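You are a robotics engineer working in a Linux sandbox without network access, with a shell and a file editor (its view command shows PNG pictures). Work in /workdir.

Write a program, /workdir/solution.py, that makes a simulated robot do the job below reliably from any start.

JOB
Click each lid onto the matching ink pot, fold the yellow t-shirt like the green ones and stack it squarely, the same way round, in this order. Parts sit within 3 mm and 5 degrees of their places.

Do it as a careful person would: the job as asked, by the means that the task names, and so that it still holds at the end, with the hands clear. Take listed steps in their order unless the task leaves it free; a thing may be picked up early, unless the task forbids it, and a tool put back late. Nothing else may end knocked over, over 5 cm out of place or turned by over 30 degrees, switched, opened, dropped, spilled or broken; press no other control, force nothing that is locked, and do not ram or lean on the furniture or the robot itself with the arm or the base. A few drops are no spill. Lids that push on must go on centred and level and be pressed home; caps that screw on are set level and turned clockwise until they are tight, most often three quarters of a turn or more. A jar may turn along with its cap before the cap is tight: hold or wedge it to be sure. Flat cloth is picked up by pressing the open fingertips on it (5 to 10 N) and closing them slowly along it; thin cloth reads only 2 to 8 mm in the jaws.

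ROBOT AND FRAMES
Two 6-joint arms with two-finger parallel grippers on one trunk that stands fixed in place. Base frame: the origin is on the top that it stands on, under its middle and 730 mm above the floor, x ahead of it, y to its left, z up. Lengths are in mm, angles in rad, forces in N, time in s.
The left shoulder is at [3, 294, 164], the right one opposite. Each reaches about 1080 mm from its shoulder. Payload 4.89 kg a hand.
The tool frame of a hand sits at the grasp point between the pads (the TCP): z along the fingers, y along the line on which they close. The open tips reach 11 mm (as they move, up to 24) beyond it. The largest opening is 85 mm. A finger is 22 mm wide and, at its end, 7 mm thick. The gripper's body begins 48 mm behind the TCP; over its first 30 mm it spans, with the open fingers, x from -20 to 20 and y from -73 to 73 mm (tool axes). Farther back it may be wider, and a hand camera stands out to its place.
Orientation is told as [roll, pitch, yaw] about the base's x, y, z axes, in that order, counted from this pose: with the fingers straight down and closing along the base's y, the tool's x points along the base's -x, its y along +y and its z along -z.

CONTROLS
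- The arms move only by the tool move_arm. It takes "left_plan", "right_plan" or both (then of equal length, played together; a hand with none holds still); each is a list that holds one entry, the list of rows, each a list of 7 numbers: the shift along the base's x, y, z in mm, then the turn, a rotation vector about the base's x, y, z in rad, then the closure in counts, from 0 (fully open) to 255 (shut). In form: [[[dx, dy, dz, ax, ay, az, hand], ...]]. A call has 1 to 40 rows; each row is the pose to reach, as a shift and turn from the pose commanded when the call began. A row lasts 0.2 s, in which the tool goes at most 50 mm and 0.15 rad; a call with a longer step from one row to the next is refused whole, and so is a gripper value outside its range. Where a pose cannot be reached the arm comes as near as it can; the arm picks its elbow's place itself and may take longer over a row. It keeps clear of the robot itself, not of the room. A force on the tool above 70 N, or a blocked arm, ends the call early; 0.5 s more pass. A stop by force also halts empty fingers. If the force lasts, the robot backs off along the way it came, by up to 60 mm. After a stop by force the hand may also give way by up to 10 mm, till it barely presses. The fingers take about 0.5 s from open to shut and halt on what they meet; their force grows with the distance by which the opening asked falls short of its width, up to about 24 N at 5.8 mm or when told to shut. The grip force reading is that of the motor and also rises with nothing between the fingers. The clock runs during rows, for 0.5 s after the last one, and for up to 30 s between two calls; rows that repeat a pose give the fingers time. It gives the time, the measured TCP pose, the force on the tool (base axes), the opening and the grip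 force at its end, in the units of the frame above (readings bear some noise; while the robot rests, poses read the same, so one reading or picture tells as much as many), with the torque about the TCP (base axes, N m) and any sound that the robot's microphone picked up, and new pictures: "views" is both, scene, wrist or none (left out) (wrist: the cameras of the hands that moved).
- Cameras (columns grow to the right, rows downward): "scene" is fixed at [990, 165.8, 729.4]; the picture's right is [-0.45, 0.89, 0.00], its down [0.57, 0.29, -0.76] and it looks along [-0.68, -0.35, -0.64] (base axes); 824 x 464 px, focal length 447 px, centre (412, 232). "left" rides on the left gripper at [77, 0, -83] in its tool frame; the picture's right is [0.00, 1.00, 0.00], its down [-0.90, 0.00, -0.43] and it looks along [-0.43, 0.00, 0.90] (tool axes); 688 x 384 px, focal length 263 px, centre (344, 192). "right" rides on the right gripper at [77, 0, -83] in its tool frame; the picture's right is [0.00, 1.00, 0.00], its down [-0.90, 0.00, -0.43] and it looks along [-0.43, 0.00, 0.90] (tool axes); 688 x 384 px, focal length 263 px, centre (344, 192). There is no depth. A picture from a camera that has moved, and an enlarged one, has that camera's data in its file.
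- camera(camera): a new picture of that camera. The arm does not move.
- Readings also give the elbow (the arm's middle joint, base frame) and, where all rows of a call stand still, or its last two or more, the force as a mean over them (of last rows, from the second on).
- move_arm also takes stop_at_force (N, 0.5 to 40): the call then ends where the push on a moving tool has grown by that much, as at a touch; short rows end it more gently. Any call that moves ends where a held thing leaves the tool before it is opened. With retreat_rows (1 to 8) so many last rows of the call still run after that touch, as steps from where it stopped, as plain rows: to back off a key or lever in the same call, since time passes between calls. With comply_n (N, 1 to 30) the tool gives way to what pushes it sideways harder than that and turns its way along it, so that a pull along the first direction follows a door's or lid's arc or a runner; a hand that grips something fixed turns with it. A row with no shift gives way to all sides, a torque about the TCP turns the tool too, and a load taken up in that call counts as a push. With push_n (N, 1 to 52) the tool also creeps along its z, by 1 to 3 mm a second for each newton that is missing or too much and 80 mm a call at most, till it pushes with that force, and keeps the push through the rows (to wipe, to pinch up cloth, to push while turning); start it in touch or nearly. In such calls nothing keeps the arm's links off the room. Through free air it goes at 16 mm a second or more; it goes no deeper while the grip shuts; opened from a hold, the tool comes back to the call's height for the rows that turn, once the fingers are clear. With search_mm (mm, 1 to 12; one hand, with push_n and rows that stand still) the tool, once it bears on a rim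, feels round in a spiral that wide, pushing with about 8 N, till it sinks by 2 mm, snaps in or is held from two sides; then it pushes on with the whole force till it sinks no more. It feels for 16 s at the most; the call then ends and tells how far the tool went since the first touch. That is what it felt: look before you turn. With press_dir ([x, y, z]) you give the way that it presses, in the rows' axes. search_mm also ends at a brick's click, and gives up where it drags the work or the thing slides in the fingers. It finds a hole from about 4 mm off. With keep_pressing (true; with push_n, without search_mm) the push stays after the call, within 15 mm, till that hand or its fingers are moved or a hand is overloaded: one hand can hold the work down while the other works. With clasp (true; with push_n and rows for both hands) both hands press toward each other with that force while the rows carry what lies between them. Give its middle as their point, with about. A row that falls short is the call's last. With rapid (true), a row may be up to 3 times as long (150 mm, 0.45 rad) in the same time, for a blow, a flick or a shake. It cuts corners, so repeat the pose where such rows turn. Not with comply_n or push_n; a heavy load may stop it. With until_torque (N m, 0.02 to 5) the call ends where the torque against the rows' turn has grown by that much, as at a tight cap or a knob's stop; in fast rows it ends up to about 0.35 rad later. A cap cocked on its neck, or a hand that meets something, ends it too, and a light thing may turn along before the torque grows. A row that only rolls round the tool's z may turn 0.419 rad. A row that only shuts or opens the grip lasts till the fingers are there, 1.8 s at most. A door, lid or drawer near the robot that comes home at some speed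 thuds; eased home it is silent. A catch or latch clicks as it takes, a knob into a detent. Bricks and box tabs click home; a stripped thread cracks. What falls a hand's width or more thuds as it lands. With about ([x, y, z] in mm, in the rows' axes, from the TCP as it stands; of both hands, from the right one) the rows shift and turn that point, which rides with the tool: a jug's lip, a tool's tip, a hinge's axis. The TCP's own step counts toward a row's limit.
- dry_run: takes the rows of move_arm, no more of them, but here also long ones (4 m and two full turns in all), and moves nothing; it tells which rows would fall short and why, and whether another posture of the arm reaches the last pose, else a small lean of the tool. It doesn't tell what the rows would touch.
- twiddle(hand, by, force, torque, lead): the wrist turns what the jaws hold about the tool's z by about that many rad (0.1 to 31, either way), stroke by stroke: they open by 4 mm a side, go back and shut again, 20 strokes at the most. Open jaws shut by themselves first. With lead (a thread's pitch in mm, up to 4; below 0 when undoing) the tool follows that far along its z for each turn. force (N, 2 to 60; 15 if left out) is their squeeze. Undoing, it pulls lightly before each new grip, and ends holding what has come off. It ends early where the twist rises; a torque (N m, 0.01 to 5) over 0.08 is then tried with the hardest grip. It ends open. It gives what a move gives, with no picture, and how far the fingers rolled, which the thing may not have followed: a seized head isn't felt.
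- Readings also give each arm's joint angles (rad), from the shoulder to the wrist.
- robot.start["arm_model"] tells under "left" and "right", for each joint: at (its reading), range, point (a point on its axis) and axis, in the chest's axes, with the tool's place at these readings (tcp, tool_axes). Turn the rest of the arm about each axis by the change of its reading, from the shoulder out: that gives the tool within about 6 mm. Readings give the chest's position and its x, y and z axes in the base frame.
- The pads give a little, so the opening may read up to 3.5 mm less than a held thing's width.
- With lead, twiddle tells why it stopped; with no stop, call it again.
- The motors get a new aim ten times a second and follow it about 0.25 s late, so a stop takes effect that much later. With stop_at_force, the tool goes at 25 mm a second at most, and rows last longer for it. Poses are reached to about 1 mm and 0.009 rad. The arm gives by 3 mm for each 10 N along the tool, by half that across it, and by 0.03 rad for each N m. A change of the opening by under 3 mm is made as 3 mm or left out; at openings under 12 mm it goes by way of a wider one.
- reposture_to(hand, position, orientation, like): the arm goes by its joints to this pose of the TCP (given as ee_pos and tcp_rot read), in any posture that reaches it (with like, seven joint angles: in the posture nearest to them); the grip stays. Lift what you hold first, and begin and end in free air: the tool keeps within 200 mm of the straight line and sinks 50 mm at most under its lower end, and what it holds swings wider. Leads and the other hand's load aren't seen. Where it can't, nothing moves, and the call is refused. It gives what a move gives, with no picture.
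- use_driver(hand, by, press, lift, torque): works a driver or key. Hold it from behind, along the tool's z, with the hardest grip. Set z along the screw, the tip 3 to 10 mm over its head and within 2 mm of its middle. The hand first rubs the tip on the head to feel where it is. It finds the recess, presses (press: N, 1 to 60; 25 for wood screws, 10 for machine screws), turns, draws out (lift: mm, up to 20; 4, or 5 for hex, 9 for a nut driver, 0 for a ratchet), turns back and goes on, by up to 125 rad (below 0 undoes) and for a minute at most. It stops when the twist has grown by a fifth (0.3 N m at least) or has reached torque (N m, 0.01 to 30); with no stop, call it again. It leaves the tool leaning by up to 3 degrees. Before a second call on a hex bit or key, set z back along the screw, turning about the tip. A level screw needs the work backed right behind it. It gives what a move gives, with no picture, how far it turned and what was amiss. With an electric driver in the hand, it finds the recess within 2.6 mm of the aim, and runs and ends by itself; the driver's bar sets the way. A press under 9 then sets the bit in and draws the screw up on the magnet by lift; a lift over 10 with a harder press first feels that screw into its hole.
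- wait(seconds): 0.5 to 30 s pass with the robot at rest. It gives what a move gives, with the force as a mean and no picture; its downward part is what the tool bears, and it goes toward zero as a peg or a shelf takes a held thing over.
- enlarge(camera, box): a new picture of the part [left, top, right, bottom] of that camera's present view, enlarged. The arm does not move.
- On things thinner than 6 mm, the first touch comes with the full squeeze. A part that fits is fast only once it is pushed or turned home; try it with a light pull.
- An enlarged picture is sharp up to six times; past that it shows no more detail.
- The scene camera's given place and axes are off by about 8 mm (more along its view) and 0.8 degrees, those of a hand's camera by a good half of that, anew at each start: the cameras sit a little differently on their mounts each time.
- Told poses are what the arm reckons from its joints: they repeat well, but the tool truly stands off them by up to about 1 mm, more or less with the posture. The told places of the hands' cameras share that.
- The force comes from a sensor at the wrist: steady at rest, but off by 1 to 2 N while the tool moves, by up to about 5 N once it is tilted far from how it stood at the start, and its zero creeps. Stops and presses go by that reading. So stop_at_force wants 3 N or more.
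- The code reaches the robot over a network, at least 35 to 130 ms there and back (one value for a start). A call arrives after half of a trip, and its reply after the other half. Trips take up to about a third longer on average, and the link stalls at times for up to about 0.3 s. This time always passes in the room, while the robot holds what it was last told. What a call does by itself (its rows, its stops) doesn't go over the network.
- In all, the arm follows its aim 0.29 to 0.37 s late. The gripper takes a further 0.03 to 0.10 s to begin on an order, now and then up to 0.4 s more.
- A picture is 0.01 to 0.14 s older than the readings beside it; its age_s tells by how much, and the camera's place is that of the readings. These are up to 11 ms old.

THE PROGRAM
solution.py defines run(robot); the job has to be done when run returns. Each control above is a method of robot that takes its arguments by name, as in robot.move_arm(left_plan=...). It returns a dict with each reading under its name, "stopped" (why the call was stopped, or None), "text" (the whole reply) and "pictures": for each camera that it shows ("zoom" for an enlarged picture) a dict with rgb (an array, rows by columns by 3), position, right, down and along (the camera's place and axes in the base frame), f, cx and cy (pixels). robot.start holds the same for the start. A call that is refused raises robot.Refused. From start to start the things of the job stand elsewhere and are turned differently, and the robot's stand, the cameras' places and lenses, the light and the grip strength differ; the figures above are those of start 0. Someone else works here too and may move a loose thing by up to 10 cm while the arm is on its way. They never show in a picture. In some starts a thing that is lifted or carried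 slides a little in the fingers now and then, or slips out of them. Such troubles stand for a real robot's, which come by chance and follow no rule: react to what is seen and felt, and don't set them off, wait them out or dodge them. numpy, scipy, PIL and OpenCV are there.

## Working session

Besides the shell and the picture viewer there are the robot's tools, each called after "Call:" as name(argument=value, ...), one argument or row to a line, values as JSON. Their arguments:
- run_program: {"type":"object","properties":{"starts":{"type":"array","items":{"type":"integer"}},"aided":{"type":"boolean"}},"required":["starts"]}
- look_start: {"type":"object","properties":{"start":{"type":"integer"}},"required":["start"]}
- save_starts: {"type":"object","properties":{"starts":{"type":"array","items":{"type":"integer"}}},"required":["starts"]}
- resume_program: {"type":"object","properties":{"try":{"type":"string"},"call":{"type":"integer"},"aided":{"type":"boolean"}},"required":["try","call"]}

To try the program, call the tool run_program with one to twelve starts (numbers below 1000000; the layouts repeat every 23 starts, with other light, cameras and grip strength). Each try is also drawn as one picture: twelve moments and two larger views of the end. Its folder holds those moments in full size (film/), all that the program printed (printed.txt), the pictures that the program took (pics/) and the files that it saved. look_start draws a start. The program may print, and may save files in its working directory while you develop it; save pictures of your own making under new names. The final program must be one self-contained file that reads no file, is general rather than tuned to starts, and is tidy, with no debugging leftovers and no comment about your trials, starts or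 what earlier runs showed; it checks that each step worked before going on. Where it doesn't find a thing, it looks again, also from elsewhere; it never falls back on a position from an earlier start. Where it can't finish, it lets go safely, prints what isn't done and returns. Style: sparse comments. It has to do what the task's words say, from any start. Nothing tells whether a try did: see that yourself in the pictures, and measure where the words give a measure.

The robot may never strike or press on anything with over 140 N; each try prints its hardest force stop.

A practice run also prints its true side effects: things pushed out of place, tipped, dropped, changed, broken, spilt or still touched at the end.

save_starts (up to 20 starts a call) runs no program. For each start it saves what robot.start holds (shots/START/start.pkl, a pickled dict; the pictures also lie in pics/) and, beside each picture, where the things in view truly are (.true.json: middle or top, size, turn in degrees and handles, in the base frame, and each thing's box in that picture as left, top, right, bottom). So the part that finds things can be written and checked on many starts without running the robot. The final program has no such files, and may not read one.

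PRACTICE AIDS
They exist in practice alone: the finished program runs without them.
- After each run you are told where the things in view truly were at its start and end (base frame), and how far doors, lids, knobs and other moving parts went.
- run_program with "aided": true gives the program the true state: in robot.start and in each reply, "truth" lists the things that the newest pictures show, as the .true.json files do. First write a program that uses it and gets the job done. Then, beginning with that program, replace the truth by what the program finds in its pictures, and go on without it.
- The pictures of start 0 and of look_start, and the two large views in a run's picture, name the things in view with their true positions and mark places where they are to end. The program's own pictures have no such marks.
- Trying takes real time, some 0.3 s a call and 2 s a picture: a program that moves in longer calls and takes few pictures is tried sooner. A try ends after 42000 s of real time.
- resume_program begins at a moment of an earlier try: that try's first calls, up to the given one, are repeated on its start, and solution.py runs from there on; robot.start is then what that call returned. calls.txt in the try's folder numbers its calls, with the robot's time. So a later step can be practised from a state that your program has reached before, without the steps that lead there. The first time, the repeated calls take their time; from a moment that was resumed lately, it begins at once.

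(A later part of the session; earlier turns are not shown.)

Call:
run_program(
  starts=[1,3,5,9,13,14,15,16,17,19,21,22],
  aided=true,
)

```text
start 1: the program ran to its end; ended at 31 s after 26 calls; force stops 0; side effects: none; picture: runs/012_start1/film.png
truly, at the start (base frame, mm): ink pot strip middle [530.0, 91.0, 21.0], turned 93.0 degrees; green pot lid middle [462.0, 211.0, 10.0], turned -52.0 degrees; blue pot lid middle [652.0, 180.0, 11.0], turned 93.0 degrees; red pot lid middle [373.0, 165.0, 11.0], turned -83.0 degrees; purple pot lid middle [589.0, 178.0, 11.0], turned 93.0 degrees; black pot lid middle [531.0, 165.0, 11.0], turned 26.0 degrees; yellow t-shirt middle [280.0, -581.0, 33.0], its own corners (two of the hem, then the upper outer ends) [[230.0, -579.0, 1.0], [294.0, -563.0, 1.0], [357.0, -540.0, 1.0], [229.0, -636.0, 1.0]], the middle of its top edge [321.0, -566.0, 40.0], 19% lying open; inking mat middle [528.0, 133.0, 3.0], turned 93.0 degrees; folded green t-shirt middle [564.0, -623.0, 31.0], turned 83.0 degrees; folded green t-shirt middle [566.0, -620.0, 10.0], turned 81.0 degrees
truly, at the end (base frame, mm): ink pot strip middle [530.0, 91.0, 21.0], turned 93.0 degrees; green pot lid middle [462.0, 211.0, 10.0], turned -52.0 degrees; blue pot lid middle [652.0, 180.0, 11.0], turned 93.0 degrees; red pot lid middle [373.0, 165.0, 11.0], turned -83.0 degrees; purple pot lid middle [589.0, 178.0, 11.0], turned 93.0 degrees; black pot lid middle [531.0, 165.0, 11.0], turned 26.0 degrees; yellow t-shirt middle [280.0, -581.0, 33.0], its own corners (two of the hem, then the upper outer ends) [[230.0, -579.0, 1.0], [294.0, -563.0, 1.0], [357.0, -540.0, 1.0], [229.0, -636.0, 1.0]], the middle of its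 top edge [321.0, -566.0, 40.0], 19% lying open; inking mat middle [528.0, 133.0, 3.0], turned 93.0 degrees; folded green t-shirt middle [564.0, -623.0, 31.0], turned 83.0 degrees; folded green t-shirt middle [566.0, -620.0, 10.0], turned 81.0 degrees

start 3: the program ran to its end; ended at 25 s after 26 calls; force stops 0; side effects: none; picture: runs/012_start3/film.png
truly, at the start (base frame, mm): ink pot strip middle [255.0, 85.0, 21.0], turned -92.0 degrees; green pot lid middle [324.0, 193.0, 11.0], turned -7.0 degrees; blue pot lid middle [394.0, 186.0, 11.0], turned -46.0 degrees; red pot lid middle [262.0, 172.0, 11.0], turned -152.0 degrees; purple pot lid middle [448.0, 97.0, 11.0], turned 8.0 degrees; black pot lid middle [528.0, 94.0, 11.0], turned 163.0 degrees; yellow t-shirt middle [169.0, -639.0, 33.0], its own corners (two of the hem, then the upper outer ends) [[120.0, -630.0, 1.0], [185.0, -624.0, 1.0], [251.0, -610.0, 1.0], [110.0, -686.0, 1.0]], the middle of its top edge [211.0, -630.0, 39.0], 18% lying open; folded green t-shirt middle [481.0, -642.0, 31.0], turned 92.0 degrees; folded green t-shirt middle [482.0, -646.0, 10.0], turned 89.0 degrees; inking mat middle [412.0, 135.0, 3.0], turned 89.0 degrees
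truly, at the end (base frame, mm): ink pot strip middle [255.0, 85.0, 21.0], turned -92.0 degrees; green pot lid middle [324.0, 193.0, 11.0], turned -7.0 degrees; blue pot lid middle [394.0, 186.0, 11.0], turned -46.0 degrees; red pot lid middle [262.0, 172.0, 11.0], turned -152.0 degrees; purple pot lid middle [448.0, 97.0, 11.0], turned 8.0 degrees; black pot lid middle [528.0, 94.0, 11.0], turned 163.0 degrees; yellow t-shirt middle [169.0, -639.0, 33.0], its own corners (two of the hem, then the upper outer ends) [[120.0, -630.0, 1.0], [185.0, -624.0, 1.0], [251.0, -610.0, 1.0], [110.0, -686.0, 1.0]], the middle of its top edge [211.0, -630.0, 39.0], 18% lying open; inking mat middle [412.0, 135.0, 3.0], turned 89.0 degrees; folded green t-shirt middle [481.0, -642.0, 31.0], turned 92.0 degrees

start 5: the program ran to its end; ended at 73 s after 31 calls; force stops 0; side effects: none; picture: runs/012_start5/film.png
truly, at the start (base frame, mm): ink pot strip middle [185.0, 65.0, 21.0], turned 101.0 degrees; green pot lid middle [116.0, 165.0, 11.0], turned 132.0 degrees; blue pot lid middle [282.0, 303.0, 11.0], turned -77.0 degrees; red pot lid middle [25.0, 129.0, 9.0], turned 70.0 degrees; purple pot lid middle [204.0, 292.0, 11.0], turned 81.0 degrees; black pot lid middle [162.0, 207.0, 11.0], turned 132.0 degrees; yellow t-shirt middle [544.0, -538.0, 33.0], its own corners (two of the hem, then the upper outer ends) [[512.0, -577.0, 1.0], [538.0, -517.0, 1.0], [558.0, -452.0, 1.0], [557.0, -612.0, 1.0]], the middle of its top edge [556.0, -496.0, 40.0], 18% lying open; folded green t-shirt middle [735.0, -296.0, 31.0], turned 135.0 degrees; folded green t-shirt middle [738.0, -296.0, 10.0], turned 132.0 degrees
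truly, at the end (base frame, mm): ink pot strip middle [185.0, 65.0, 21.0], turned 101.0 degrees; green pot lid middle [116.0, 165.0, 11.0], turned 132.0 degrees; blue pot lid middle [282.0, 303.0, 11.0], turned -77.0 degrees; red pot lid middle [25.0, 129.0, 9.0], turned 70.0 degrees; purple pot lid middle [204.0, 292.0, 11.0], turned 81.0 degrees; black pot lid middle [162.0, 207.0, 11.0], turned 132.0 degrees; yellow t-shirt middle [544.0, -538.0, 33.0], its own corners (two of the hem, then the upper outer ends) [[512.0, -577.0, 1.0], [538.0, -517.0, 1.0], [558.0, -452.0, 1.0], [557.0, -612.0, 1.0]], the middle of its top edge [556.0, -496.0, 40.0], 18% lying open; inking mat middle [190.0, 176.0, 3.0], turned 132.0 degrees

start 9: the program ran to its end; ended at 30 s after 26 calls; force stops 0; side effects: none; picture: runs/012_start9/film.png
truly, at the start (base frame, mm): ink pot strip middle [683.0, 73.0, 21.0], turned -82.0 degrees; green pot lid middle [756.0, 159.0, 11.0], turned 53.0 degrees; blue pot lid middle [761.0, 234.0, 9.0], turned 130.0 degrees; red pot lid middle [498.0, 161.0, 11.0], turned -51.0 degrees; purple pot lid middle [670.0, 220.0, 11.0], turned -82.0 degrees; black pot lid middle [623.0, 185.0, 11.0], turned 94.0 degrees; yellow t-shirt middle [355.0, -662.0, 33.0], its own corners (two of the hem, then the upper outer ends) [[306.0, -651.0, 1.0], [371.0, -647.0, 1.0], [437.0, -636.0, 1.0], [295.0, -707.0, 1.0]], the middle of its top edge [397.0, -654.0, 39.0], 18% lying open; inking mat middle [626.0, 143.0, 3.0], turned 94.0 degrees
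truly, at the end (base frame, mm): ink pot strip middle [683.0, 73.0, 21.0], turned -82.0 degrees; green pot lid middle [756.0, 159.0, 11.0], turned 53.0 degrees; blue pot lid middle [761.0, 234.0, 9.0], turned 130.0 degrees; red pot lid middle [498.0, 161.0, 11.0], turned -51.0 degrees; purple pot lid middle [670.0, 220.0, 11.0], turned -82.0 degrees; black pot lid middle [623.0, 185.0, 11.0], turned 94.0 degrees; yellow t-shirt middle [355.0, -662.0, 33.0], its own corners (two of the hem, then the upper outer ends) [[306.0, -651.0, 1.0], [371.0, -647.0, 1.0], [437.0, -636.0, 1.0], [295.0, -707.0, 1.0]], the middle of its top edge [397.0, -654.0, 39.0], 18% lying open; inking mat middle [626.0, 143.0, 3.0], turned 94.0 degrees

start 13: the program ran to its end; ended at 30 s after 26 calls; force stops 0; side effects: none; picture: runs/012_start13/film.png
truly, at the start (base frame, mm): ink pot strip middle [527.0, 63.0, 21.0], turned 80.0 degrees; green pot lid middle [478.0, 179.0, 11.0], turned 126.0 degrees; blue pot lid middle [725.0, 151.0, 9.0], turned 110.0 degrees; red pot lid middle [410.0, 188.0, 11.0], turned -160.0 degrees; purple pot lid middle [644.0, 187.0, 11.0], turned -167.0 degrees; black pot lid middle [570.0, 181.0, 11.0], turned -73.0 degrees; yellow t-shirt middle [301.0, -618.0, 33.0], its own corners (two of the hem, then the upper outer ends) [[252.0, -607.0, 1.0], [317.0, -603.0, 1.0], [383.0, -591.0, 1.0], [241.0, -663.0, 1.0]], the middle of its top edge [343.0, -610.0, 40.0], 18% lying open; folded green t-shirt middle [610.0, -588.0, 31.0], turned 94.0 degrees; inking mat middle [560.0, 142.0, 3.0], turned 90.0 degrees; folded green t-shirt middle [609.0, -594.0, 10.0], turned 92.0 degrees
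truly, at the end (base frame, mm): ink pot strip middle [527.0, 63.0, 21.0], turned 80.0 degrees; green pot lid middle [478.0, 179.0, 11.0], turned 126.0 degrees; blue pot lid middle [725.0, 151.0, 9.0], turned 110.0 degrees; red pot lid middle [410.0, 188.0, 11.0], turned -160.0 degrees; purple pot lid middle [644.0, 187.0, 11.0], turned -167.0 degrees; black pot lid middle [570.0, 181.0, 11.0], turned -73.0 degrees; yellow t-shirt middle [301.0, -618.0, 33.0], its own corners (two of the hem, then the upper outer ends) [[252.0, -607.0, 1.0], [317.0, -603.0, 1.0], [383.0, -591.0, 1.0], [241.0, -663.0, 1.0]], the middle of its top edge [343.0, -610.0, 40.0], 18% lying open; inking mat middle [560.0, 142.0, 3.0], turned 90.0 degrees; folded green t-shirt middle [610.0, -588.0, 31.0], turned 94.0 degrees

start 14: the program ran to its end; ended at 31 s after 26 calls; force stops 0; side effects: none; picture: runs/012_start14/film.png
truly, at the start (base frame, mm): ink pot strip middle [669.0, 67.0, 19.0], turned 75.0 degrees; green pot lid middle [563.0, 225.0, 11.0], turned 81.0 degrees; blue pot lid middle [638.0, 158.0, 11.0], turned 83.0 degrees; red pot lid middle [459.0, 219.0, 9.0], turned 145.0 degrees; purple pot lid middle [687.0, 205.0, 11.0], turned 81.0 degrees; black pot lid middle [625.0, 215.0, 11.0], turned 81.0 degrees; yellow t-shirt middle [358.0, -644.0, 33.0], its own corners (two of the hem, then the upper outer ends) [[312.0, -626.0, 1.0], [377.0, -632.0, 1.0], [444.0, -631.0, 1.0], [292.0, -679.0, 1.0]], the middle of its top edge [402.0, -643.0, 40.0], 18% lying open; folded green t-shirt middle [666.0, -616.0, 31.0], turned 98.0 degrees; inking mat middle [618.0, 173.0, 3.0], turned 81.0 degrees; folded green t-shirt middle [666.0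, -624.0, 10.0], turned 95.0 degrees
truly, at the end (base frame, mm): ink pot strip middle [669.0, 67.0, 19.0], turned 75.0 degrees; green pot lid middle [563.0, 225.0, 11.0], turned 81.0 degrees; blue pot lid middle [638.0, 158.0, 11.0], turned 83.0 degrees; red pot lid middle [459.0, 219.0, 9.0], turned 145.0 degrees; purple pot lid middle [687.0, 205.0, 11.0], turned 81.0 degrees; black pot lid middle [625.0, 215.0, 11.0], turned 81.0 degrees; yellow t-shirt middle [358.0, -644.0, 33.0], its own corners (two of the hem, then the upper outer ends) [[312.0, -626.0, 1.0], [377.0, -632.0, 1.0], [444.0, -631.0, 1.0], [292.0, -679.0, 1.0]], the middle of its top edge [402.0, -643.0, 40.0], 18% lying open; inking mat middle [618.0, 173.0, 3.0], turned 81.0 degrees; folded green t-shirt middle [666.0, -616.0, 31.0], turned 98.0 degrees; folded green t-shirt middle [666.0, -624.0, 10.0], turned 95.0 degrees

start 15: the program ran to its end; ended at 59 s after 28 calls; force stops 0; side effects: none; picture: runs/012_start15/film.png
truly, at the start (base frame, mm): ink pot strip middle [112.0, 166.0, 21.0], turned 147.0 degrees; green pot lid middle [27.0, 272.0, 11.0], turned 141.0 degrees; blue pot lid middle [205.0, 402.0, 11.0], turned 142.0 degrees; red pot lid middle [-32.0, 202.0, 9.0], turned 62.0 degrees; purple pot lid middle [212.0, 312.0, 11.0], turned 51.0 degrees; black pot lid middle [96.0, 303.0, 11.0], turned 131.0 degrees; yellow t-shirt middle [479.0, -420.0, 33.0], its own corners (two of the hem, then the upper outer ends) [[442.0, -453.0, 1.0], [477.0, -398.0, 1.0], [507.0, -338.0, 1.0], [480.0, -495.0, 1.0]], the middle of its top edge [498.0, -381.0, 39.0], 18% lying open; folded green t-shirt middle [684.0, -250.0, 31.0], turned 136.0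 degrees; folded green t-shirt middle [687.0, -251.0, 10.0], turned 133.0 degrees
truly, at the end (base frame, mm): ink pot strip middle [112.0, 166.0, 21.0], turned 147.0 degrees; green pot lid middle [27.0, 272.0, 11.0], turned 141.0 degrees; blue pot lid middle [205.0, 402.0, 11.0], turned 142.0 degrees; red pot lid middle [-32.0, 202.0, 9.0], turned 62.0 degrees; purple pot lid middle [212.0, 312.0, 11.0], turned 51.0 degrees; black pot lid middle [96.0, 303.0, 11.0], turned 131.0 degrees; yellow t-shirt middle [479.0, -420.0, 33.0], its own corners (two of the hem, then the upper outer ends) [[442.0, -453.0, 1.0], [477.0, -398.0, 1.0], [507.0, -338.0, 1.0], [480.0, -495.0, 1.0]], the middle of its top edge [498.0, -381.0, 39.0], 18% lying open; inking mat middle [124.0, 271.0, 3.0], turned 131.0 degrees

start 16: the program ran to its end; ended at 34 s after 26 calls; force stops 0; side effects: none; picture: runs/012_start16/film.png
truly, at the start (base frame, mm): ink pot strip middle [143.0, 140.0, 21.0], turned -44.0 degrees; green pot lid middle [111.0, 244.0, 11.0], turned 133.0 degrees; blue pot lid middle [283.0, 392.0, 9.0], turned -90.0 degrees; red pot lid middle [53.0, 160.0, 9.0], turned -131.0 degrees; purple pot lid middle [209.0, 375.0, 11.0], turned -48.0 degrees; black pot lid middle [296.0, 305.0, 11.0], turned 112.0 degrees; yellow t-shirt middle [550.0, -485.0, 33.0], its own corners (two of the hem, then the upper outer ends) [[514.0, -519.0, 1.0], [547.0, -463.0, 1.0], [575.0, -402.0, 1.0], [553.0, -560.0, 1.0]], the middle of its top edge [568.0, -446.0, 40.0], 18% lying open; folded green t-shirt middle [744.0, -221.0, 31.0], turned 142.0 degrees; folded green t-shirt middle [750.0, -226.0, 10.0], turned 139.0 degrees
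truly, at the end (base frame, mm): ink pot strip middle [143.0, 140.0, 21.0], turned -44.0 degrees; green pot lid middle [111.0, 244.0, 11.0], turned 133.0 degrees; blue pot lid middle [283.0, 392.0, 9.0], turned -90.0 degrees; red pot lid middle [53.0, 160.0, 9.0], turned -131.0 degrees; purple pot lid middle [209.0, 375.0, 11.0], turned -48.0 degrees; black pot lid middle [296.0, 305.0, 11.0], turned 112.0 degrees; yellow t-shirt middle [550.0, -485.0, 33.0], its own corners (two of the hem, then the upper outer ends) [[514.0, -519.0, 1.0], [547.0, -463.0, 1.0], [575.0, -402.0, 1.0], [553.0, -560.0, 1.0]], the middle of its top edge [568.0, -446.0, 40.0], 18% lying open; inking mat middle [185.0, 257.0, 3.0], turned 133.0 degrees; folded green t-shirt middle [744.0, -221.0, 31.0], turned 142.0 degrees; folded green t-shirt middle [750.0, -226.0, 10.0], turned 139.0 degrees

start 17: the program ran to its end; ended at 30 s after 26 calls; force stops 0; side effects: none; picture: runs/012_start17/film.png
truly, at the start (base frame, mm): ink pot strip middle [608.0, 71.0, 21.0], turned 74.0 degrees; green pot lid middle [576.0, 208.0, 10.0], turned 67.0 degrees; blue pot lid middle [753.0, 117.0, 11.0], turned 74.0 degrees; red pot lid middle [515.0, 224.0, 10.0], turned 174.0 degrees; purple pot lid middle [692.0, 134.0, 11.0], turned 74.0 degrees; black pot lid middle [641.0, 187.0, 10.0], turned -6.0 degrees; yellow t-shirt middle [347.0, -614.0, 33.0], its own corners (two of the hem, then the upper outer ends) [[298.0, -603.0, 1.0], [363.0, -599.0, 1.0], [430.0, -588.0, 1.0], [287.0, -659.0, 1.0]], the middle of its top edge [389.0, -606.0, 40.0], 18% lying open; inking mat middle [620.0, 112.0, 3.0], turned 74.0 degrees; folded green t-shirt middle [663.0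, -640.0, 31.0], turned 89.0 degrees; folded green t-shirt middle [664.0, -641.0, 10.0], turned 86.0 degrees
truly, at the end (base frame, mm): ink pot strip middle [608.0, 71.0, 21.0], turned 74.0 degrees; green pot lid middle [576.0, 208.0, 10.0], turned 67.0 degrees; blue pot lid middle [753.0, 117.0, 11.0], turned 74.0 degrees; red pot lid middle [515.0, 224.0, 10.0], turned 174.0 degrees; purple pot lid middle [692.0, 134.0, 11.0], turned 74.0 degrees; black pot lid middle [641.0, 187.0, 10.0], turned -6.0 degrees; yellow t-shirt middle [347.0, -614.0, 33.0], its own corners (two of the hem, then the upper outer ends) [[298.0, -603.0, 1.0], [363.0, -599.0, 1.0], [430.0, -588.0, 1.0], [287.0, -659.0, 1.0]], the middle of its top edge [389.0, -606.0, 40.0], 18% lying open; inking mat middle [620.0, 112.0, 3.0], turned 74.0 degrees; folded green t-shirt middle [663.0, -640.0, 31.0], turned 89.0 degrees; folded green t-shirt middle [664.0, -641.0, 10.0], turned 86.0 degrees

start 19: the program ran to its end; ended at 34 s after 26 calls; force stops 0; side effects: none; picture: runs/012_start19/film.png
truly, at the start (base frame, mm): ink pot strip middle [393.0, 76.0, 21.0], turned -80.0 degrees; green pot lid middle [488.0, 225.0, 9.0], turned -116.0 degrees; blue pot lid middle [672.0, 122.0, 10.0], turned 66.0 degrees; red pot lid middle [352.0, 210.0, 9.0], turned 179.0 degrees; purple pot lid middle [607.0, 94.0, 11.0], turned 56.0 degrees; black pot lid middle [667.0, 209.0, 9.0], turned -73.0 degrees; yellow t-shirt middle [273.0, -591.0, 33.0], its own corners (two of the hem, then the upper outer ends) [[229.0, -567.0, 1.0], [293.0, -581.0, 1.0], [360.0, -588.0, 1.0], [203.0, -618.0, 1.0]], the middle of its top edge [316.0, -595.0, 39.0], 18% lying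 open; folded green t-shirt middle [559.0, -629.0, 31.0], turned 95.0 degrees; folded green t-shirt middle [559.0, -635.0, 10.0], turned 92.0 degrees; inking mat middle [510.0, 139.0, 3.0], turned 87.0 degrees
truly, at the end (base frame, mm): ink pot strip middle [393.0, 76.0, 21.0], turned -80.0 degrees; green pot lid middle [488.0, 225.0, 9.0], turned -116.0 degrees; blue pot lid middle [672.0, 122.0, 10.0], turned 66.0 degrees; red pot lid middle [352.0, 210.0, 9.0], turned 179.0 degrees; purple pot lid middle [607.0, 94.0, 11.0], turned 56.0 degrees; black pot lid middle [667.0, 209.0, 9.0], turned -73.0 degrees; yellow t-shirt middle [273.0, -591.0, 33.0], its own corners (two of the hem, then the upper outer ends) [[229.0, -567.0, 1.0], [293.0, -581.0, 1.0], [360.0, -588.0, 1.0], [203.0, -618.0, 1.0]], the middle of its top edge [316.0, -595.0, 39.0], 18% lying open; inking mat middle [510.0, 139.0, 3.0], turned 87.0 degrees; folded green t-shirt middle [559.0, -629.0, 31.0], turned 95.0 degrees; folded green t-shirt middle [559.0, -635.0, 10.0], turned 92.0 degrees

start 21: the program ran to its end; ended at 31 s after 26 calls; force stops 0; side effects: none; picture: runs/012_start21/film.png
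truly, at the start (base frame, mm): ink pot strip middle [577.0, 72.0, 21.0], turned -107.0 degrees; green pot lid middle [454.0, 165.0, 10.0], turned 73.0 degrees; blue pot lid middle [766.0, 206.0, 11.0], turned 75.0 degrees; red pot lid middle [493.0, 220.0, 11.0], turned 93.0 degrees; purple pot lid middle [681.0, 169.0, 11.0], turned -56.0 degrees; black pot lid middle [614.0, 186.0, 11.0], turned 91.0 degrees; yellow t-shirt middle [360.0, -625.0, 33.0], its own corners (two of the hem, then the upper outer ends) [[310.0, -618.0, 1.0], [375.0, -609.0, 1.0], [440.0, -592.0, 1.0], [304.0, -675.0, 1.0]], the middle of its top edge [402.0, -614.0, 40.0], 19% lying open; inking mat middle [614.0, 144.0, 3.0], turned 91.0 degrees; folded green t-shirt middle [670.0, -615.0, 31.0], turned 88.0 degrees
truly, at the end (base frame, mm): ink pot strip middle [577.0, 72.0, 21.0], turned -107.0 degrees; green pot lid middle [454.0, 165.0, 10.0], turned 73.0 degrees; blue pot lid middle [766.0, 206.0, 11.0], turned 75.0 degrees; red pot lid middle [493.0, 220.0, 11.0], turned 93.0 degrees; purple pot lid middle [681.0, 169.0, 11.0], turned -56.0 degrees; black pot lid middle [614.0, 186.0, 11.0], turned 91.0 degrees; yellow t-shirt middle [360.0, -625.0, 33.0], its own corners (two of the hem, then the upper outer ends) [[310.0, -618.0, 1.0], [375.0, -609.0, 1.0], [440.0, -592.0, 1.0], [304.0, -675.0, 1.0]], the middle of its top edge [402.0, -614.0, 40.0], 19% lying open; inking mat middle [614.0, 144.0, 3.0], turned 91.0 degrees; folded green t-shirt middle [670.0, -615.0, 31.0], turned 88.0 degrees

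start 22: the program ran to its end; ended at 32 s after 26 calls; force stops 0; side effects: none; picture: runs/012_start22/film.png
truly, at the start (base frame, mm): ink pot strip middle [675.0, 71.0, 21.0], turned 94.0 degrees; green pot lid middle [470.0, 73.0, 10.0], turned -93.0 degrees; blue pot lid middle [753.0, 210.0, 10.0], turned 44.0 degrees; red pot lid middle [537.0, 198.0, 11.0], turned -166.0 degrees; purple pot lid middle [680.0, 164.0, 11.0], turned -64.0 degrees; black pot lid middle [487.0, 135.0, 11.0], turned 73.0 degrees; yellow t-shirt middle [357.0, -609.0, 33.0], its own corners (two of the hem, then the upper outer ends) [[319.0, -577.0, 1.0], [378.0, -603.0, 1.0], [442.0, -623.0, 1.0], [283.0, -621.0, 1.0]], the middle of its top edge [398.0, -621.0, 40.0], 19% lying open; inking mat middle [623.0, 132.0, 3.0], turned 89.0 degrees
truly, at the end (base frame, mm): ink pot strip middle [675.0, 71.0, 21.0], turned 94.0 degrees; green pot lid middle [470.0, 73.0, 10.0], turned -93.0 degrees; blue pot lid middle [753.0, 210.0, 10.0], turned 44.0 degrees; red pot lid middle [537.0, 198.0, 11.0], turned -166.0 degrees; purple pot lid middle [680.0, 164.0, 11.0], turned -64.0 degrees; black pot lid middle [487.0, 135.0, 11.0], turned 73.0 degrees; yellow t-shirt middle [357.0, -609.0, 33.0], its own corners (two of the hem, then the upper outer ends) [[319.0, -577.0, 1.0], [378.0, -603.0, 1.0], [442.0, -623.0, 1.0], [283.0, -621.0, 1.0]], the middle of its top edge [398.0, -621.0, 40.0], 19% lying open; inking mat middle [623.0, 132.0, 3.0], turned 89.0 degrees
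```

```bash
cd /workdir && grep -h -v '\[\]$' runs/012_start*/log.txt | cut -c1-250; cat > tmp/t3.py <<'EOF'
import pickle,cv2,numpy as np,glob
rows=[]
for s in (1,3,5,9,13,14,15,16,17,19,21,22):
    out,T=pickle.load(open('runs/012_start%d/set.pkl'%s,'rb'))
    r=[cv2.resize(p['rgb'][:,152:536,::-1],(140,140),interpolation=cv2.INTER_AREA) for t,h,p,_ in out]
    r+=[r[0]*0]*(13-len(r))
    rows.append(np.hstack(r))
cv2.imwrite('tmp/m.png',np.vstack(rows))
EOF
python3 tmp/t3.py
```

```text
[3] survey left 2.0 [459.1 147.3 472.1] ["left joints allow a turn about the tool's z of: [3.665, -2.269]"]
[7] v0 left 4.3 [559.1 107.6 242.7] ["left joints allow a turn about the tool's z of: [3.665, -2.269]"]
[10] v1 left 6.3 [639.1  90.8 170.1] ["left joints allow a turn about the tool's z of: [3.142, -2.793]"]
[14] v2 left 10.0 [491.  190.2 172.1] ["left joints allow a turn about the tool's z of: [4.363, -1.745]"]
[20] v3 left 15.4 [507.1  -5.2 177.6] ["left joints allow a turn about the tool's z of: [2.967, -2.967]"]
[24] lid black left 18.6 [530.9 165.2  90.8] ["left joints allow a turn about the tool's z of: [3.316, -2.793]"]
[26] lid purple left 19.9 [588.6 178.4  90.2] ["left joints allow a turn about the tool's z of: [3.142, -2.793]"]
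[28] lid red left 21.9 [372.5 164.9  90.4] ["left joints allow a turn about the tool's z of: [3.316, -2.618]"]
[31] lid blue left 24.2 [651.2 180.1  90. ] ["left joints allow a turn about the tool's z of: [3.142, -2.793]"]
[34] lid green left 26.1 [461.2 211.3  89.6] ["left joints allow a turn about the tool's z of: [3.142, -2.793]"]
[36] pot -2 left 27.8 [425.5  85.9 115.4] ["left joints allow a turn about the tool's z of: [3.491, -2.443]"]
[39] pot 0 left 29.3 [529.6  90.3 115.5] ["left joints allow a turn about the tool's z of: [3.316, -2.618]"]
[41] pot 2 left 30.8 [633.6  96.4 115.5] ["left joints allow a turn about the tool's z of: [3.316, -2.618]"]
[2] survey left 1.6 [463.9 129.7 472.2] ["left joints allow a turn about the tool's z of: [3.316, -2.793]"]
[5] v0 left 3.9 [561.1  63.2 242.6] ["left joints allow a turn about the tool's z of: [3.316, -2.618]"]
[8] v1 left 5.5 [637.2  62.8 170. ] ["left joints allow a turn about the tool's z of: [3.142, -2.793]"]
[12] v2 left 9.1 [488.4 162.2 172.3] ["left joints allow a turn about the tool's z of: [4.363, -1.571]"]
[19] v3 left 14.6 [505.  -34.  177.3] ["left joints allow a turn about the tool's z of: [2.967, -2.967]"]
[22] lid black left 17.7 [569.7 181.   90.1] ["left joints allow a turn about the tool's z of: [3.142, -2.793]"]
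[25] lid purple left 18.9 [643.7 186.9  90.6] ["left joints allow a turn about the tool's z of: [3.142, -2.793]"]
[29] lid red left 21.0 [409.5 188.1  90.5] ["left joints allow a turn about the tool's z of: [3.316, -2.793]"]
[32] lid blue left 23.5 [725.3 150.5  88.6] ["left joints allow a turn about the tool's z of: [3.142, -2.793]"]
[35] lid green left 25.8 [477.7 179.2  90.1] ["left joints allow a turn about the tool's z of: [3.142, -2.793]"]
[38] pot -2 left 27.3 [424.9  81.2 115.2] ["left joints allow a turn about the tool's z of: [3.491, -2.443]"]
[40] pot 0 left 28.8 [527.3  62.4 115.2] ["left joints allow a turn about the tool's z of: [3.491, -2.618]"]
[43] pot 2 left 30.3 [629.9  44.7 115.2] ["left joints allow a turn about the tool's z of: [3.316, -2.618]"]
[3] survey left 1.8 [463.9 129.9 471.5] ["left joints allow a turn about the tool's z of: [3.316, -2.793]"]
[6] v0 left 4.5 [702.9  68.  240.5] ["left joints allow a turn about the tool's z of: [3.316, -2.793]"]
[12] v1 left 8.2 [747.7 101.1 182.5] ["left joints allow a turn about the tool's z of: [4.712, -1.396]"]
[15] v2 left 10.5 [630.8 166.4 170.6] ["left joints allow a turn about the tool's z of: [4.538, -1.571]"]
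[23] v3 left 16.0 [647.  -29.2 175.5] ["left joints allow a turn about the tool's z of: [2.793, -3.142]"]
[27] lid black left 19.1 [625.1 215.5  90.6] ["left joints allow a turn about the tool's z of: [3.142, -2.793]"]
[29] lid purple left 20.4 [687.2 204.9  90.6] ["left joints allow a turn about the tool's z of: [3.142, -2.793]"]
[33] lid red left 22.6 [459.1 218.9  88.7] ["left joints allow a turn about the tool's z of: [3.142, -2.793]"]
[36] lid blue left 24.5 [637.7 158.2  89.8] ["left joints allow a turn about the tool's z of: [3.142, -2.793]"]
[38] lid green left 26.0 [563.1 225.5  90.4] ["left joints allow a turn about the tool's z of: [3.142, -2.793]"]
[41] pot -2 left 27.9 [568.6  94.  113.7] ["left joints allow a turn about the tool's z of: [3.316, -2.618]"]
[43] pot 0 left 29.4 [668.9  66.9 113.6] ["left joints allow a turn about the tool's z of: [3.316, -2.618]"]
[46] pot 2 left 30.9 [769.4  40.  114. ] ["left joints allow a turn about the tool's z of: [3.316, -2.618]"]
[8] survey left 5.2 [400.4 112.8 472. ] ["left joints allow a turn about the tool's z of: [1.047, -5.061]"]
[12] v0 left 8.0 [ 77.8 166.9 242.4] ["left joints allow a turn about the tool's z of: [1.222, -4.712]"]
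[18] v1 left 14.3 [221.8 166.2 169.9] ["left joints allow a turn about the tool's z of: [3.142, -2.793]"]
[22] v2 left 17.5 [ 86.9 208.2 198.9] ["left joints allow a turn about the tool's z of: [2.793, -3.316]"]
[25] v3 left 20.0 [101.3  81.1 184.6] ["left joints allow a turn about the tool's z of: [3.665, -2.269]"]
[27] lid black left 22.0 [ 89.4 250.   69.8] ["left joints allow a turn about the tool's z of: [3.316, -2.618]"]
[40] lid purple right 33.0 [207.4 295.2  88.4] ["right joints allow a turn about the tool's z of: [1.396, -4.712]"]
[55] lid red left 44.9 [-31.8 202.3  88.2] ["left joints allow a turn about the tool's z of: [4.363, -1.571]"]
[58] lid blue left 47.6 [233.4 368.   76.2] ["left joints allow a turn about the tool's z of: [2.618, -3.316]"]
[62] lid green left 50.1 [ -3.5 238.6  76.3] ["left joints allow a turn about the tool's z of: [3.316, -2.793]"]
[67] pot -2 left 54.6 [ 51.3  95.8 113.9] ["left joints allow a turn about the tool's z of: [4.538, -1.396]"]
[69] pot 0 left 56.4 [111.2 166.5 115. ] ["left joints allow a turn about the tool's z of: [3.84, -2.094]"]
[73] pot 2 left 59.1 [153.  224.  108.7] ["left joints allow a turn about the tool's z of: [2.967, -2.967]"]
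[4] survey left 2.9 [446.7 159.5 472.5] ["left joints allow a turn about the tool's z of: [4.014, -1.92]"]
[9] v0 left 5.8 [159.8 169.5 243. ] ["left joints allow a turn about the tool's z of: [4.189, -1.745]"]
[12] v1 left 8.8 [252.6 140.3 169.7] ["left joints allow a turn about the tool's z of: [3.142, -2.793]"]
[16] v2 left 11.6 [130.5 193.8 197.7] ["left joints allow a turn about the tool's z of: [2.793, -3.142]"]
[19] v3 left 14.4 [120.3  43.3 177.8] ["left joints allow a turn about the tool's z of: [3.316, -2.618]"]
[23] lid black left 17.0 [291.1 287.7  88.8] ["left joints allow a turn about the tool's z of: [2.793, -3.316]"]
[25] lid purple left 19.2 [242.5 357.   81. ] ["left joints allow a turn about the tool's z of: [2.967, -2.967]"]
[28] lid red left 21.7 [ 52.3 160.3  88.6] ["left joints allow a turn about the tool's z of: [4.014, -1.92]"]
[32] lid blue left 24.5 [297.2 392.   87.2] ["left joints allow a turn about the tool's z of: [2.618, -3.316]"]
[35] lid green left 27.1 [ 95.  215.1  83.1] ["left joints allow a turn about the tool's z of: [3.142, -2.793]"]
[38] pot -2 left 29.9 [215.2 214.6 115.5] ["left joints allow a turn about the tool's z of: [3.316, -2.618]"]
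[40] pot 0 left 31.5 [142.5 139.9 115.7] ["left joints allow a turn about the tool's z of: [3.84, -2.269]"]
[43] pot 2 left 33.5 [ 66.4  82.5 114.4] ["left joints allow a turn about the tool's z of: [4.538, -1.396]"]
[3] survey left 1.9 [463.2 130.1 471.7] ["left joints allow a turn about the tool's z of: [3.316, -2.793]"]
[6] v0 left 4.3 [641.9  70.9 242.8] ["left joints allow a turn about the tool's z of: [3.316, -2.793]"]
[10] v1 left 7.2 [702.5 100.7 177.7] ["left joints allow a turn about the tool's z of: [4.014, -1.92]"]
[13] v2 left 9.6 [569.4 170.5 172.1] ["left joints allow a turn about the tool's z of: [4.363, -1.571]"]
[19] v3 left 14.9 [586.3 -25.2 177.5] ["left joints allow a turn about the tool's z of: [2.967, -3.142]"]
[23] lid black left 18.0 [641.5 187.4  89.2] ["left joints allow a turn about the tool's z of: [3.142, -2.793]"]
[24] lid purple left 19.2 [692.  134.   90.4] ["left joints allow a turn about the tool's z of: [3.142, -2.793]"]
[27] lid red left 21.0 [514.8 224.6  89.4] ["left joints allow a turn about the tool's z of: [3.142, -2.793]"]
[30] lid blue left 23.2 [753.4 116.8  90.2] ["left joints allow a turn about the tool's z of: [3.142, -2.793]"]
[32] lid green left 25.0 [575.5 208.2  89.6] ["left joints allow a turn about the tool's z of: [3.142, -2.793]"]
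[34] pot -2 left 26.5 [507.6  99.3 116.1] ["left joints allow a turn about the tool's z of: [3.316, -2.618]"]
[37] pot 0 left 28.0 [608.   70.7 115.3] ["left joints allow a turn about the tool's z of: [3.316, -2.618]"]
[38] pot 2 left 29.5 [707.7  42.1 115.2] ["left joints allow a turn about the tool's z of: [3.316, -2.618]"]
[3] survey left 1.9 [459.4 147.  472.3] ["left joints allow a turn about the tool's z of: [3.665, -2.269]"]
[6] v0 left 4.0 [422.3  92.4 242.7] ["left joints allow a turn about the tool's z of: [3.665, -2.269]"]
[10] v1 left 6.1 [502.9  76.2 169.8] ["left joints allow a turn about the tool's z of: [3.142, -2.793]"]
[15] v2 left 9.8 [354.5 176.1 171.6] ["left joints allow a turn about the tool's z of: [4.189, -1.745]"]
[24] v3 left 16.6 [354.6 -23.9 171.5] ["left joints allow a turn about the tool's z of: [2.618, -3.316]"]
[28] lid black left 20.5 [666.8 209.3  88.3] ["left joints allow a turn about the tool's z of: [3.142, -2.793]"]
[31] lid purple left 22.2 [606.5  93.6  90. ] ["left joints allow a turn about the tool's z of: [3.316, -2.618]"]
[34] lid red left 24.7 [351.8 209.9  87.9] ["left joints allow a turn about the tool's z of: [3.142, -2.793]"]
[38] lid blue left 27.4 [672.3 121.6  89.7] ["left joints allow a turn about the tool's z of: [3.316, -2.793]"]
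[41] lid green left 29.5 [487.6 225.3  88.1] ["left joints allow a turn about the tool's z of: [3.142, -2.793]"]
[44] pot -2 left 31.2 [495.4  93.5 115.3] ["left joints allow a turn about the tool's z of: [3.316, -2.618]"]
[46] pot 0 left 32.8 [392.5  76.3 115.6] ["left joints allow a turn about the tool's z of: [3.491, -2.443]"]
[48] pot 2 left 34.3 [290.4  58.  115.8] ["left joints allow a turn about the tool's z of: [3.665, -2.269]"]
[4] survey left 1.9 [463.4 130.4 472.1] ["left joints allow a turn about the tool's z of: [3.316, -2.793]"]
[7] v0 left 4.2 [610.7  72.  242.3] ["left joints allow a turn about the tool's z of: [3.316, -2.793]"]
[10] v1 left 6.3 [682.4  89.1 172.7] ["left joints allow a turn about the tool's z of: [3.665, -2.443]"]
[15] v2 left 9.3 [538.4 171.4 171.9] ["left joints allow a turn about the tool's z of: [4.363, -1.571]"]
[21] v3 left 14.7 [554.9 -24.6 177.3] ["left joints allow a turn about the tool's z of: [2.967, -3.142]"]
[25] lid black left 17.8 [614.1 185.9  90.7] ["left joints allow a turn about the tool's z of: [3.142, -2.793]"]
[27] lid purple left 19.1 [680.6 168.5  90.6] ["left joints allow a turn about the tool's z of: [3.142, -2.793]"]
[30] lid red left 21.1 [492.2 220.3  90.4] ["left joints allow a turn about the tool's z of: [3.142, -2.793]"]
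[33] lid blue left 23.3 [766.4 206.3  90.8] ["left joints allow a turn about the tool's z of: [3.142, -2.793]"]
[36] lid green left 25.8 [453.4 165.6  89.8] ["left joints allow a turn about the tool's z of: [3.316, -2.618]"]
[39] pot -2 left 28.1 [676.1  41.6 115.1] ["left joints allow a turn about the tool's z of: [3.316, -2.618]"]
[41] pot 0 left 29.5 [576.1  72.1 115.2] ["left joints allow a turn about the tool's z of: [3.316, -2.618]"]
[43] pot 2 left 31.0 [477.1 102.2 115.1] ["left joints allow a turn about the tool's z of: [3.316, -2.618]"]
[3] survey left 1.8 [463.9 129.9 472. ] ["left joints allow a turn about the tool's z of: [3.316, -2.793]"]
[6] v0 left 4.6 [708.9  71.2 243. ] ["left joints allow a turn about the tool's z of: [3.316, -2.793]"]
[11] v1 left 8.3 [754.4 105.1 185.3] ["left joints allow a turn about the tool's z of: [4.712, -1.396]"]
[14] v2 left 10.6 [636.2 170.9 172.3] ["left joints allow a turn about the tool's z of: [4.538, -1.571]"]
[21] v3 left 16.0 [652.6 -25.2 178.2] ["left joints allow a turn about the tool's z of: [2.793, -3.142]"]
[24] lid black left 19.2 [486.7 135.2  90.4] ["left joints allow a turn about the tool's z of: [3.316, -2.618]"]
[28] lid purple left 21.1 [680.2 164.4  90.4] ["left joints allow a turn about the tool's z of: [3.142, -2.793]"]
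[30] lid red left 22.8 [536.5 198.3  91. ] ["left joints allow a turn about the tool's z of: [3.142, -2.793]"]
[33] lid blue left 24.9 [752.7 209.8  89.6] ["left joints allow a turn about the tool's z of: [3.142, -2.793]"]
[37] lid green left 27.4 [470.   73.2  89.3] ["left joints allow a turn about the tool's z of: [3.491, -2.618]"]
[39] pot -2 left 28.9 [571.2  64.1 115.3] ["left joints allow a turn about the tool's z of: [3.316, -2.618]"]
[42] pot 0 left 30.4 [675.   71.1 115.5] ["left joints allow a turn about the tool's z of: [3.316, -2.618]"]
[45] pot 2 left 31.9 [778.3  78.6 116.3] ["left joints allow a turn about the tool's z of: [3.316, -2.793]"]
[3] survey left 1.9 [459.5 146.5 472.3] ["left joints allow a turn about the tool's z of: [3.665, -2.269]"]
[5] v0 left 4.3 [288.9  85.3 243.3] ["left joints allow a turn about the tool's z of: [3.491, -2.443]"]
[8] v1 left 5.9 [365.1  85.  170.1] ["left joints allow a turn about the tool's z of: [3.142, -2.793]"]
[11] v2 left 8.2 [244.4 170.  185. ] ["left joints allow a turn about the tool's z of: [3.316, -2.793]"]
[16] v3 left 12.0 [233.1 -11.5 177.4] ["left joints allow a turn about the tool's z of: [3.142, -2.793]"]
[19] lid black left 15.0 [527.9  93.8  90.7] ["left joints allow a turn about the tool's z of: [3.316, -2.618]"]
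[21] lid purple left 16.2 [447.3  97.1  90.3] ["left joints allow a turn about the tool's z of: [3.491, -2.618]"]
[24] lid red left 18.2 [261.8 172.4  90.5] ["left joints allow a turn about the tool's z of: [3.491, -2.618]"]
[27] lid blue left 19.9 [394.1 186.2  90.2] ["left joints allow a turn about the tool's z of: [3.316, -2.793]"]
[30] lid green left 21.1 [323.5 192.9  90.2] ["left joints allow a turn about the tool's z of: [3.316, -2.618]"]
[32] pot -2 left 22.5 [358.7  81.1 114.9] ["left joints allow a turn about the tool's z of: [3.491, -2.443]"]
[35] pot 0 left 23.9 [254.8  84.7 115.3] ["left joints allow a turn about the tool's z of: [3.665, -2.269]"]
[37] pot 2 left 25.3 [151.1  88.9 115.4] ["left joints allow a turn about the tool's z of: [3.84, -2.094]"]
[4] survey left 2.1 [464.  130.  472.2] ["left joints allow a turn about the tool's z of: [3.316, -2.793]"]
[7] v0 left 4.8 [213.6  48.3 243. ] ["left joints allow a turn about the tool's z of: [3.142, -2.793]"]
[11] v1 left 6.8 [295.  65. 170.] ["left joints allow a turn about the tool's z of: [3.316, -2.618]"]
[14] v2 left 9.0 [178.2 135.  192.5] ["left joints allow a turn about the tool's z of: [3.142, -2.793]"]
[26] v3 left 19.4 [146.8 -34.5 172.6] ["left joints allow a turn about the tool's z of: [2.967, -2.967]"]
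[30] lid black left 22.4 [157.8 190.   88.6] ["left joints allow a turn about the tool's z of: [3.316, -2.618]"]
[50] lid purple right 41.8 [203.2 292.1  90.4] ["right joints allow a turn about the tool's z of: [1.745, -4.189]"]
[72] lid red left 64.1 [ 25.  129.6  88.3] ["left joints allow a turn about the tool's z of: [4.189, -1.745]"]
[75] lid blue left 66.6 [277.8 286.1  89. ] ["left joints allow a turn about the tool's z of: [2.793, -3.316]"]
[77] lid green left 68.4 [115.6 165.2  90.8] ["left joints allow a turn about the tool's z of: [3.84, -2.094]"]
[79] pot -2 left 69.8 [103.4  58.3 111.6] ["left joints allow a turn about the tool's z of: [3.84, -2.269]"]
[81] pot 0 left 71.3 [185.4  65.  115.5] ["left joints allow a turn about the tool's z of: [3.84, -2.094]"]
[83] pot 2 left 72.8 [287.2  84.7 115.9] ["left joints allow a turn about the tool's z of: [3.665, -2.269]"]
[3] survey left 1.9 [464.  130.  471.7] ["left joints allow a turn about the tool's z of: [3.316, -2.793]"]
[7] v0 left 4.6 [716.5  73.6 242.3] ["left joints allow a turn about the tool's z of: [3.316, -2.793]"]
[11] v1 left 8.4 [762.2 107.1 184.9] ["left joints allow a turn about the tool's z of: [4.712, -1.396]"]
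[14] v2 left 10.7 [644.7 173.1 172. ] ["left joints allow a turn about the tool's z of: [4.363, -1.571]"]
[19] v3 left 16.1 [660.5 -23.2 178.1] ["left joints allow a turn about the tool's z of: [2.793, -3.142]"]
[23] lid black left 19.2 [622.3 185.2  90.4] ["left joints allow a turn about the tool's z of: [3.142, -2.793]"]
[25] lid purple left 20.4 [669.6 220.2  90.4] ["left joints allow a turn about the tool's z of: [3.142, -2.967]"]
[27] lid red left 22.3 [498.  161.2  90.6] ["left joints allow a turn about the tool's z of: [3.316, -2.793]"]
[30] lid blue left 24.5 [760.8 233.7  88.6] ["left joints allow a turn about the tool's z of: [3.142, -2.967]"]
[32] lid green left 25.8 [756.  159.   90.8] ["left joints allow a turn about the tool's z of: [3.142, -2.793]"]
[33] pot -2 left 27.1 [785.9  87.2 115.4] ["left joints allow a turn about the tool's z of: [3.316, -2.793]"]
[36] pot 0 left 28.5 [682.5  73.3 115.5] ["left joints allow a turn about the tool's z of: [3.316, -2.618]"]
[38] pot 2 left 30.0 [580.1  58.7 116.1] ["left joints allow a turn about the tool's z of: [3.316, -2.618]"]
```

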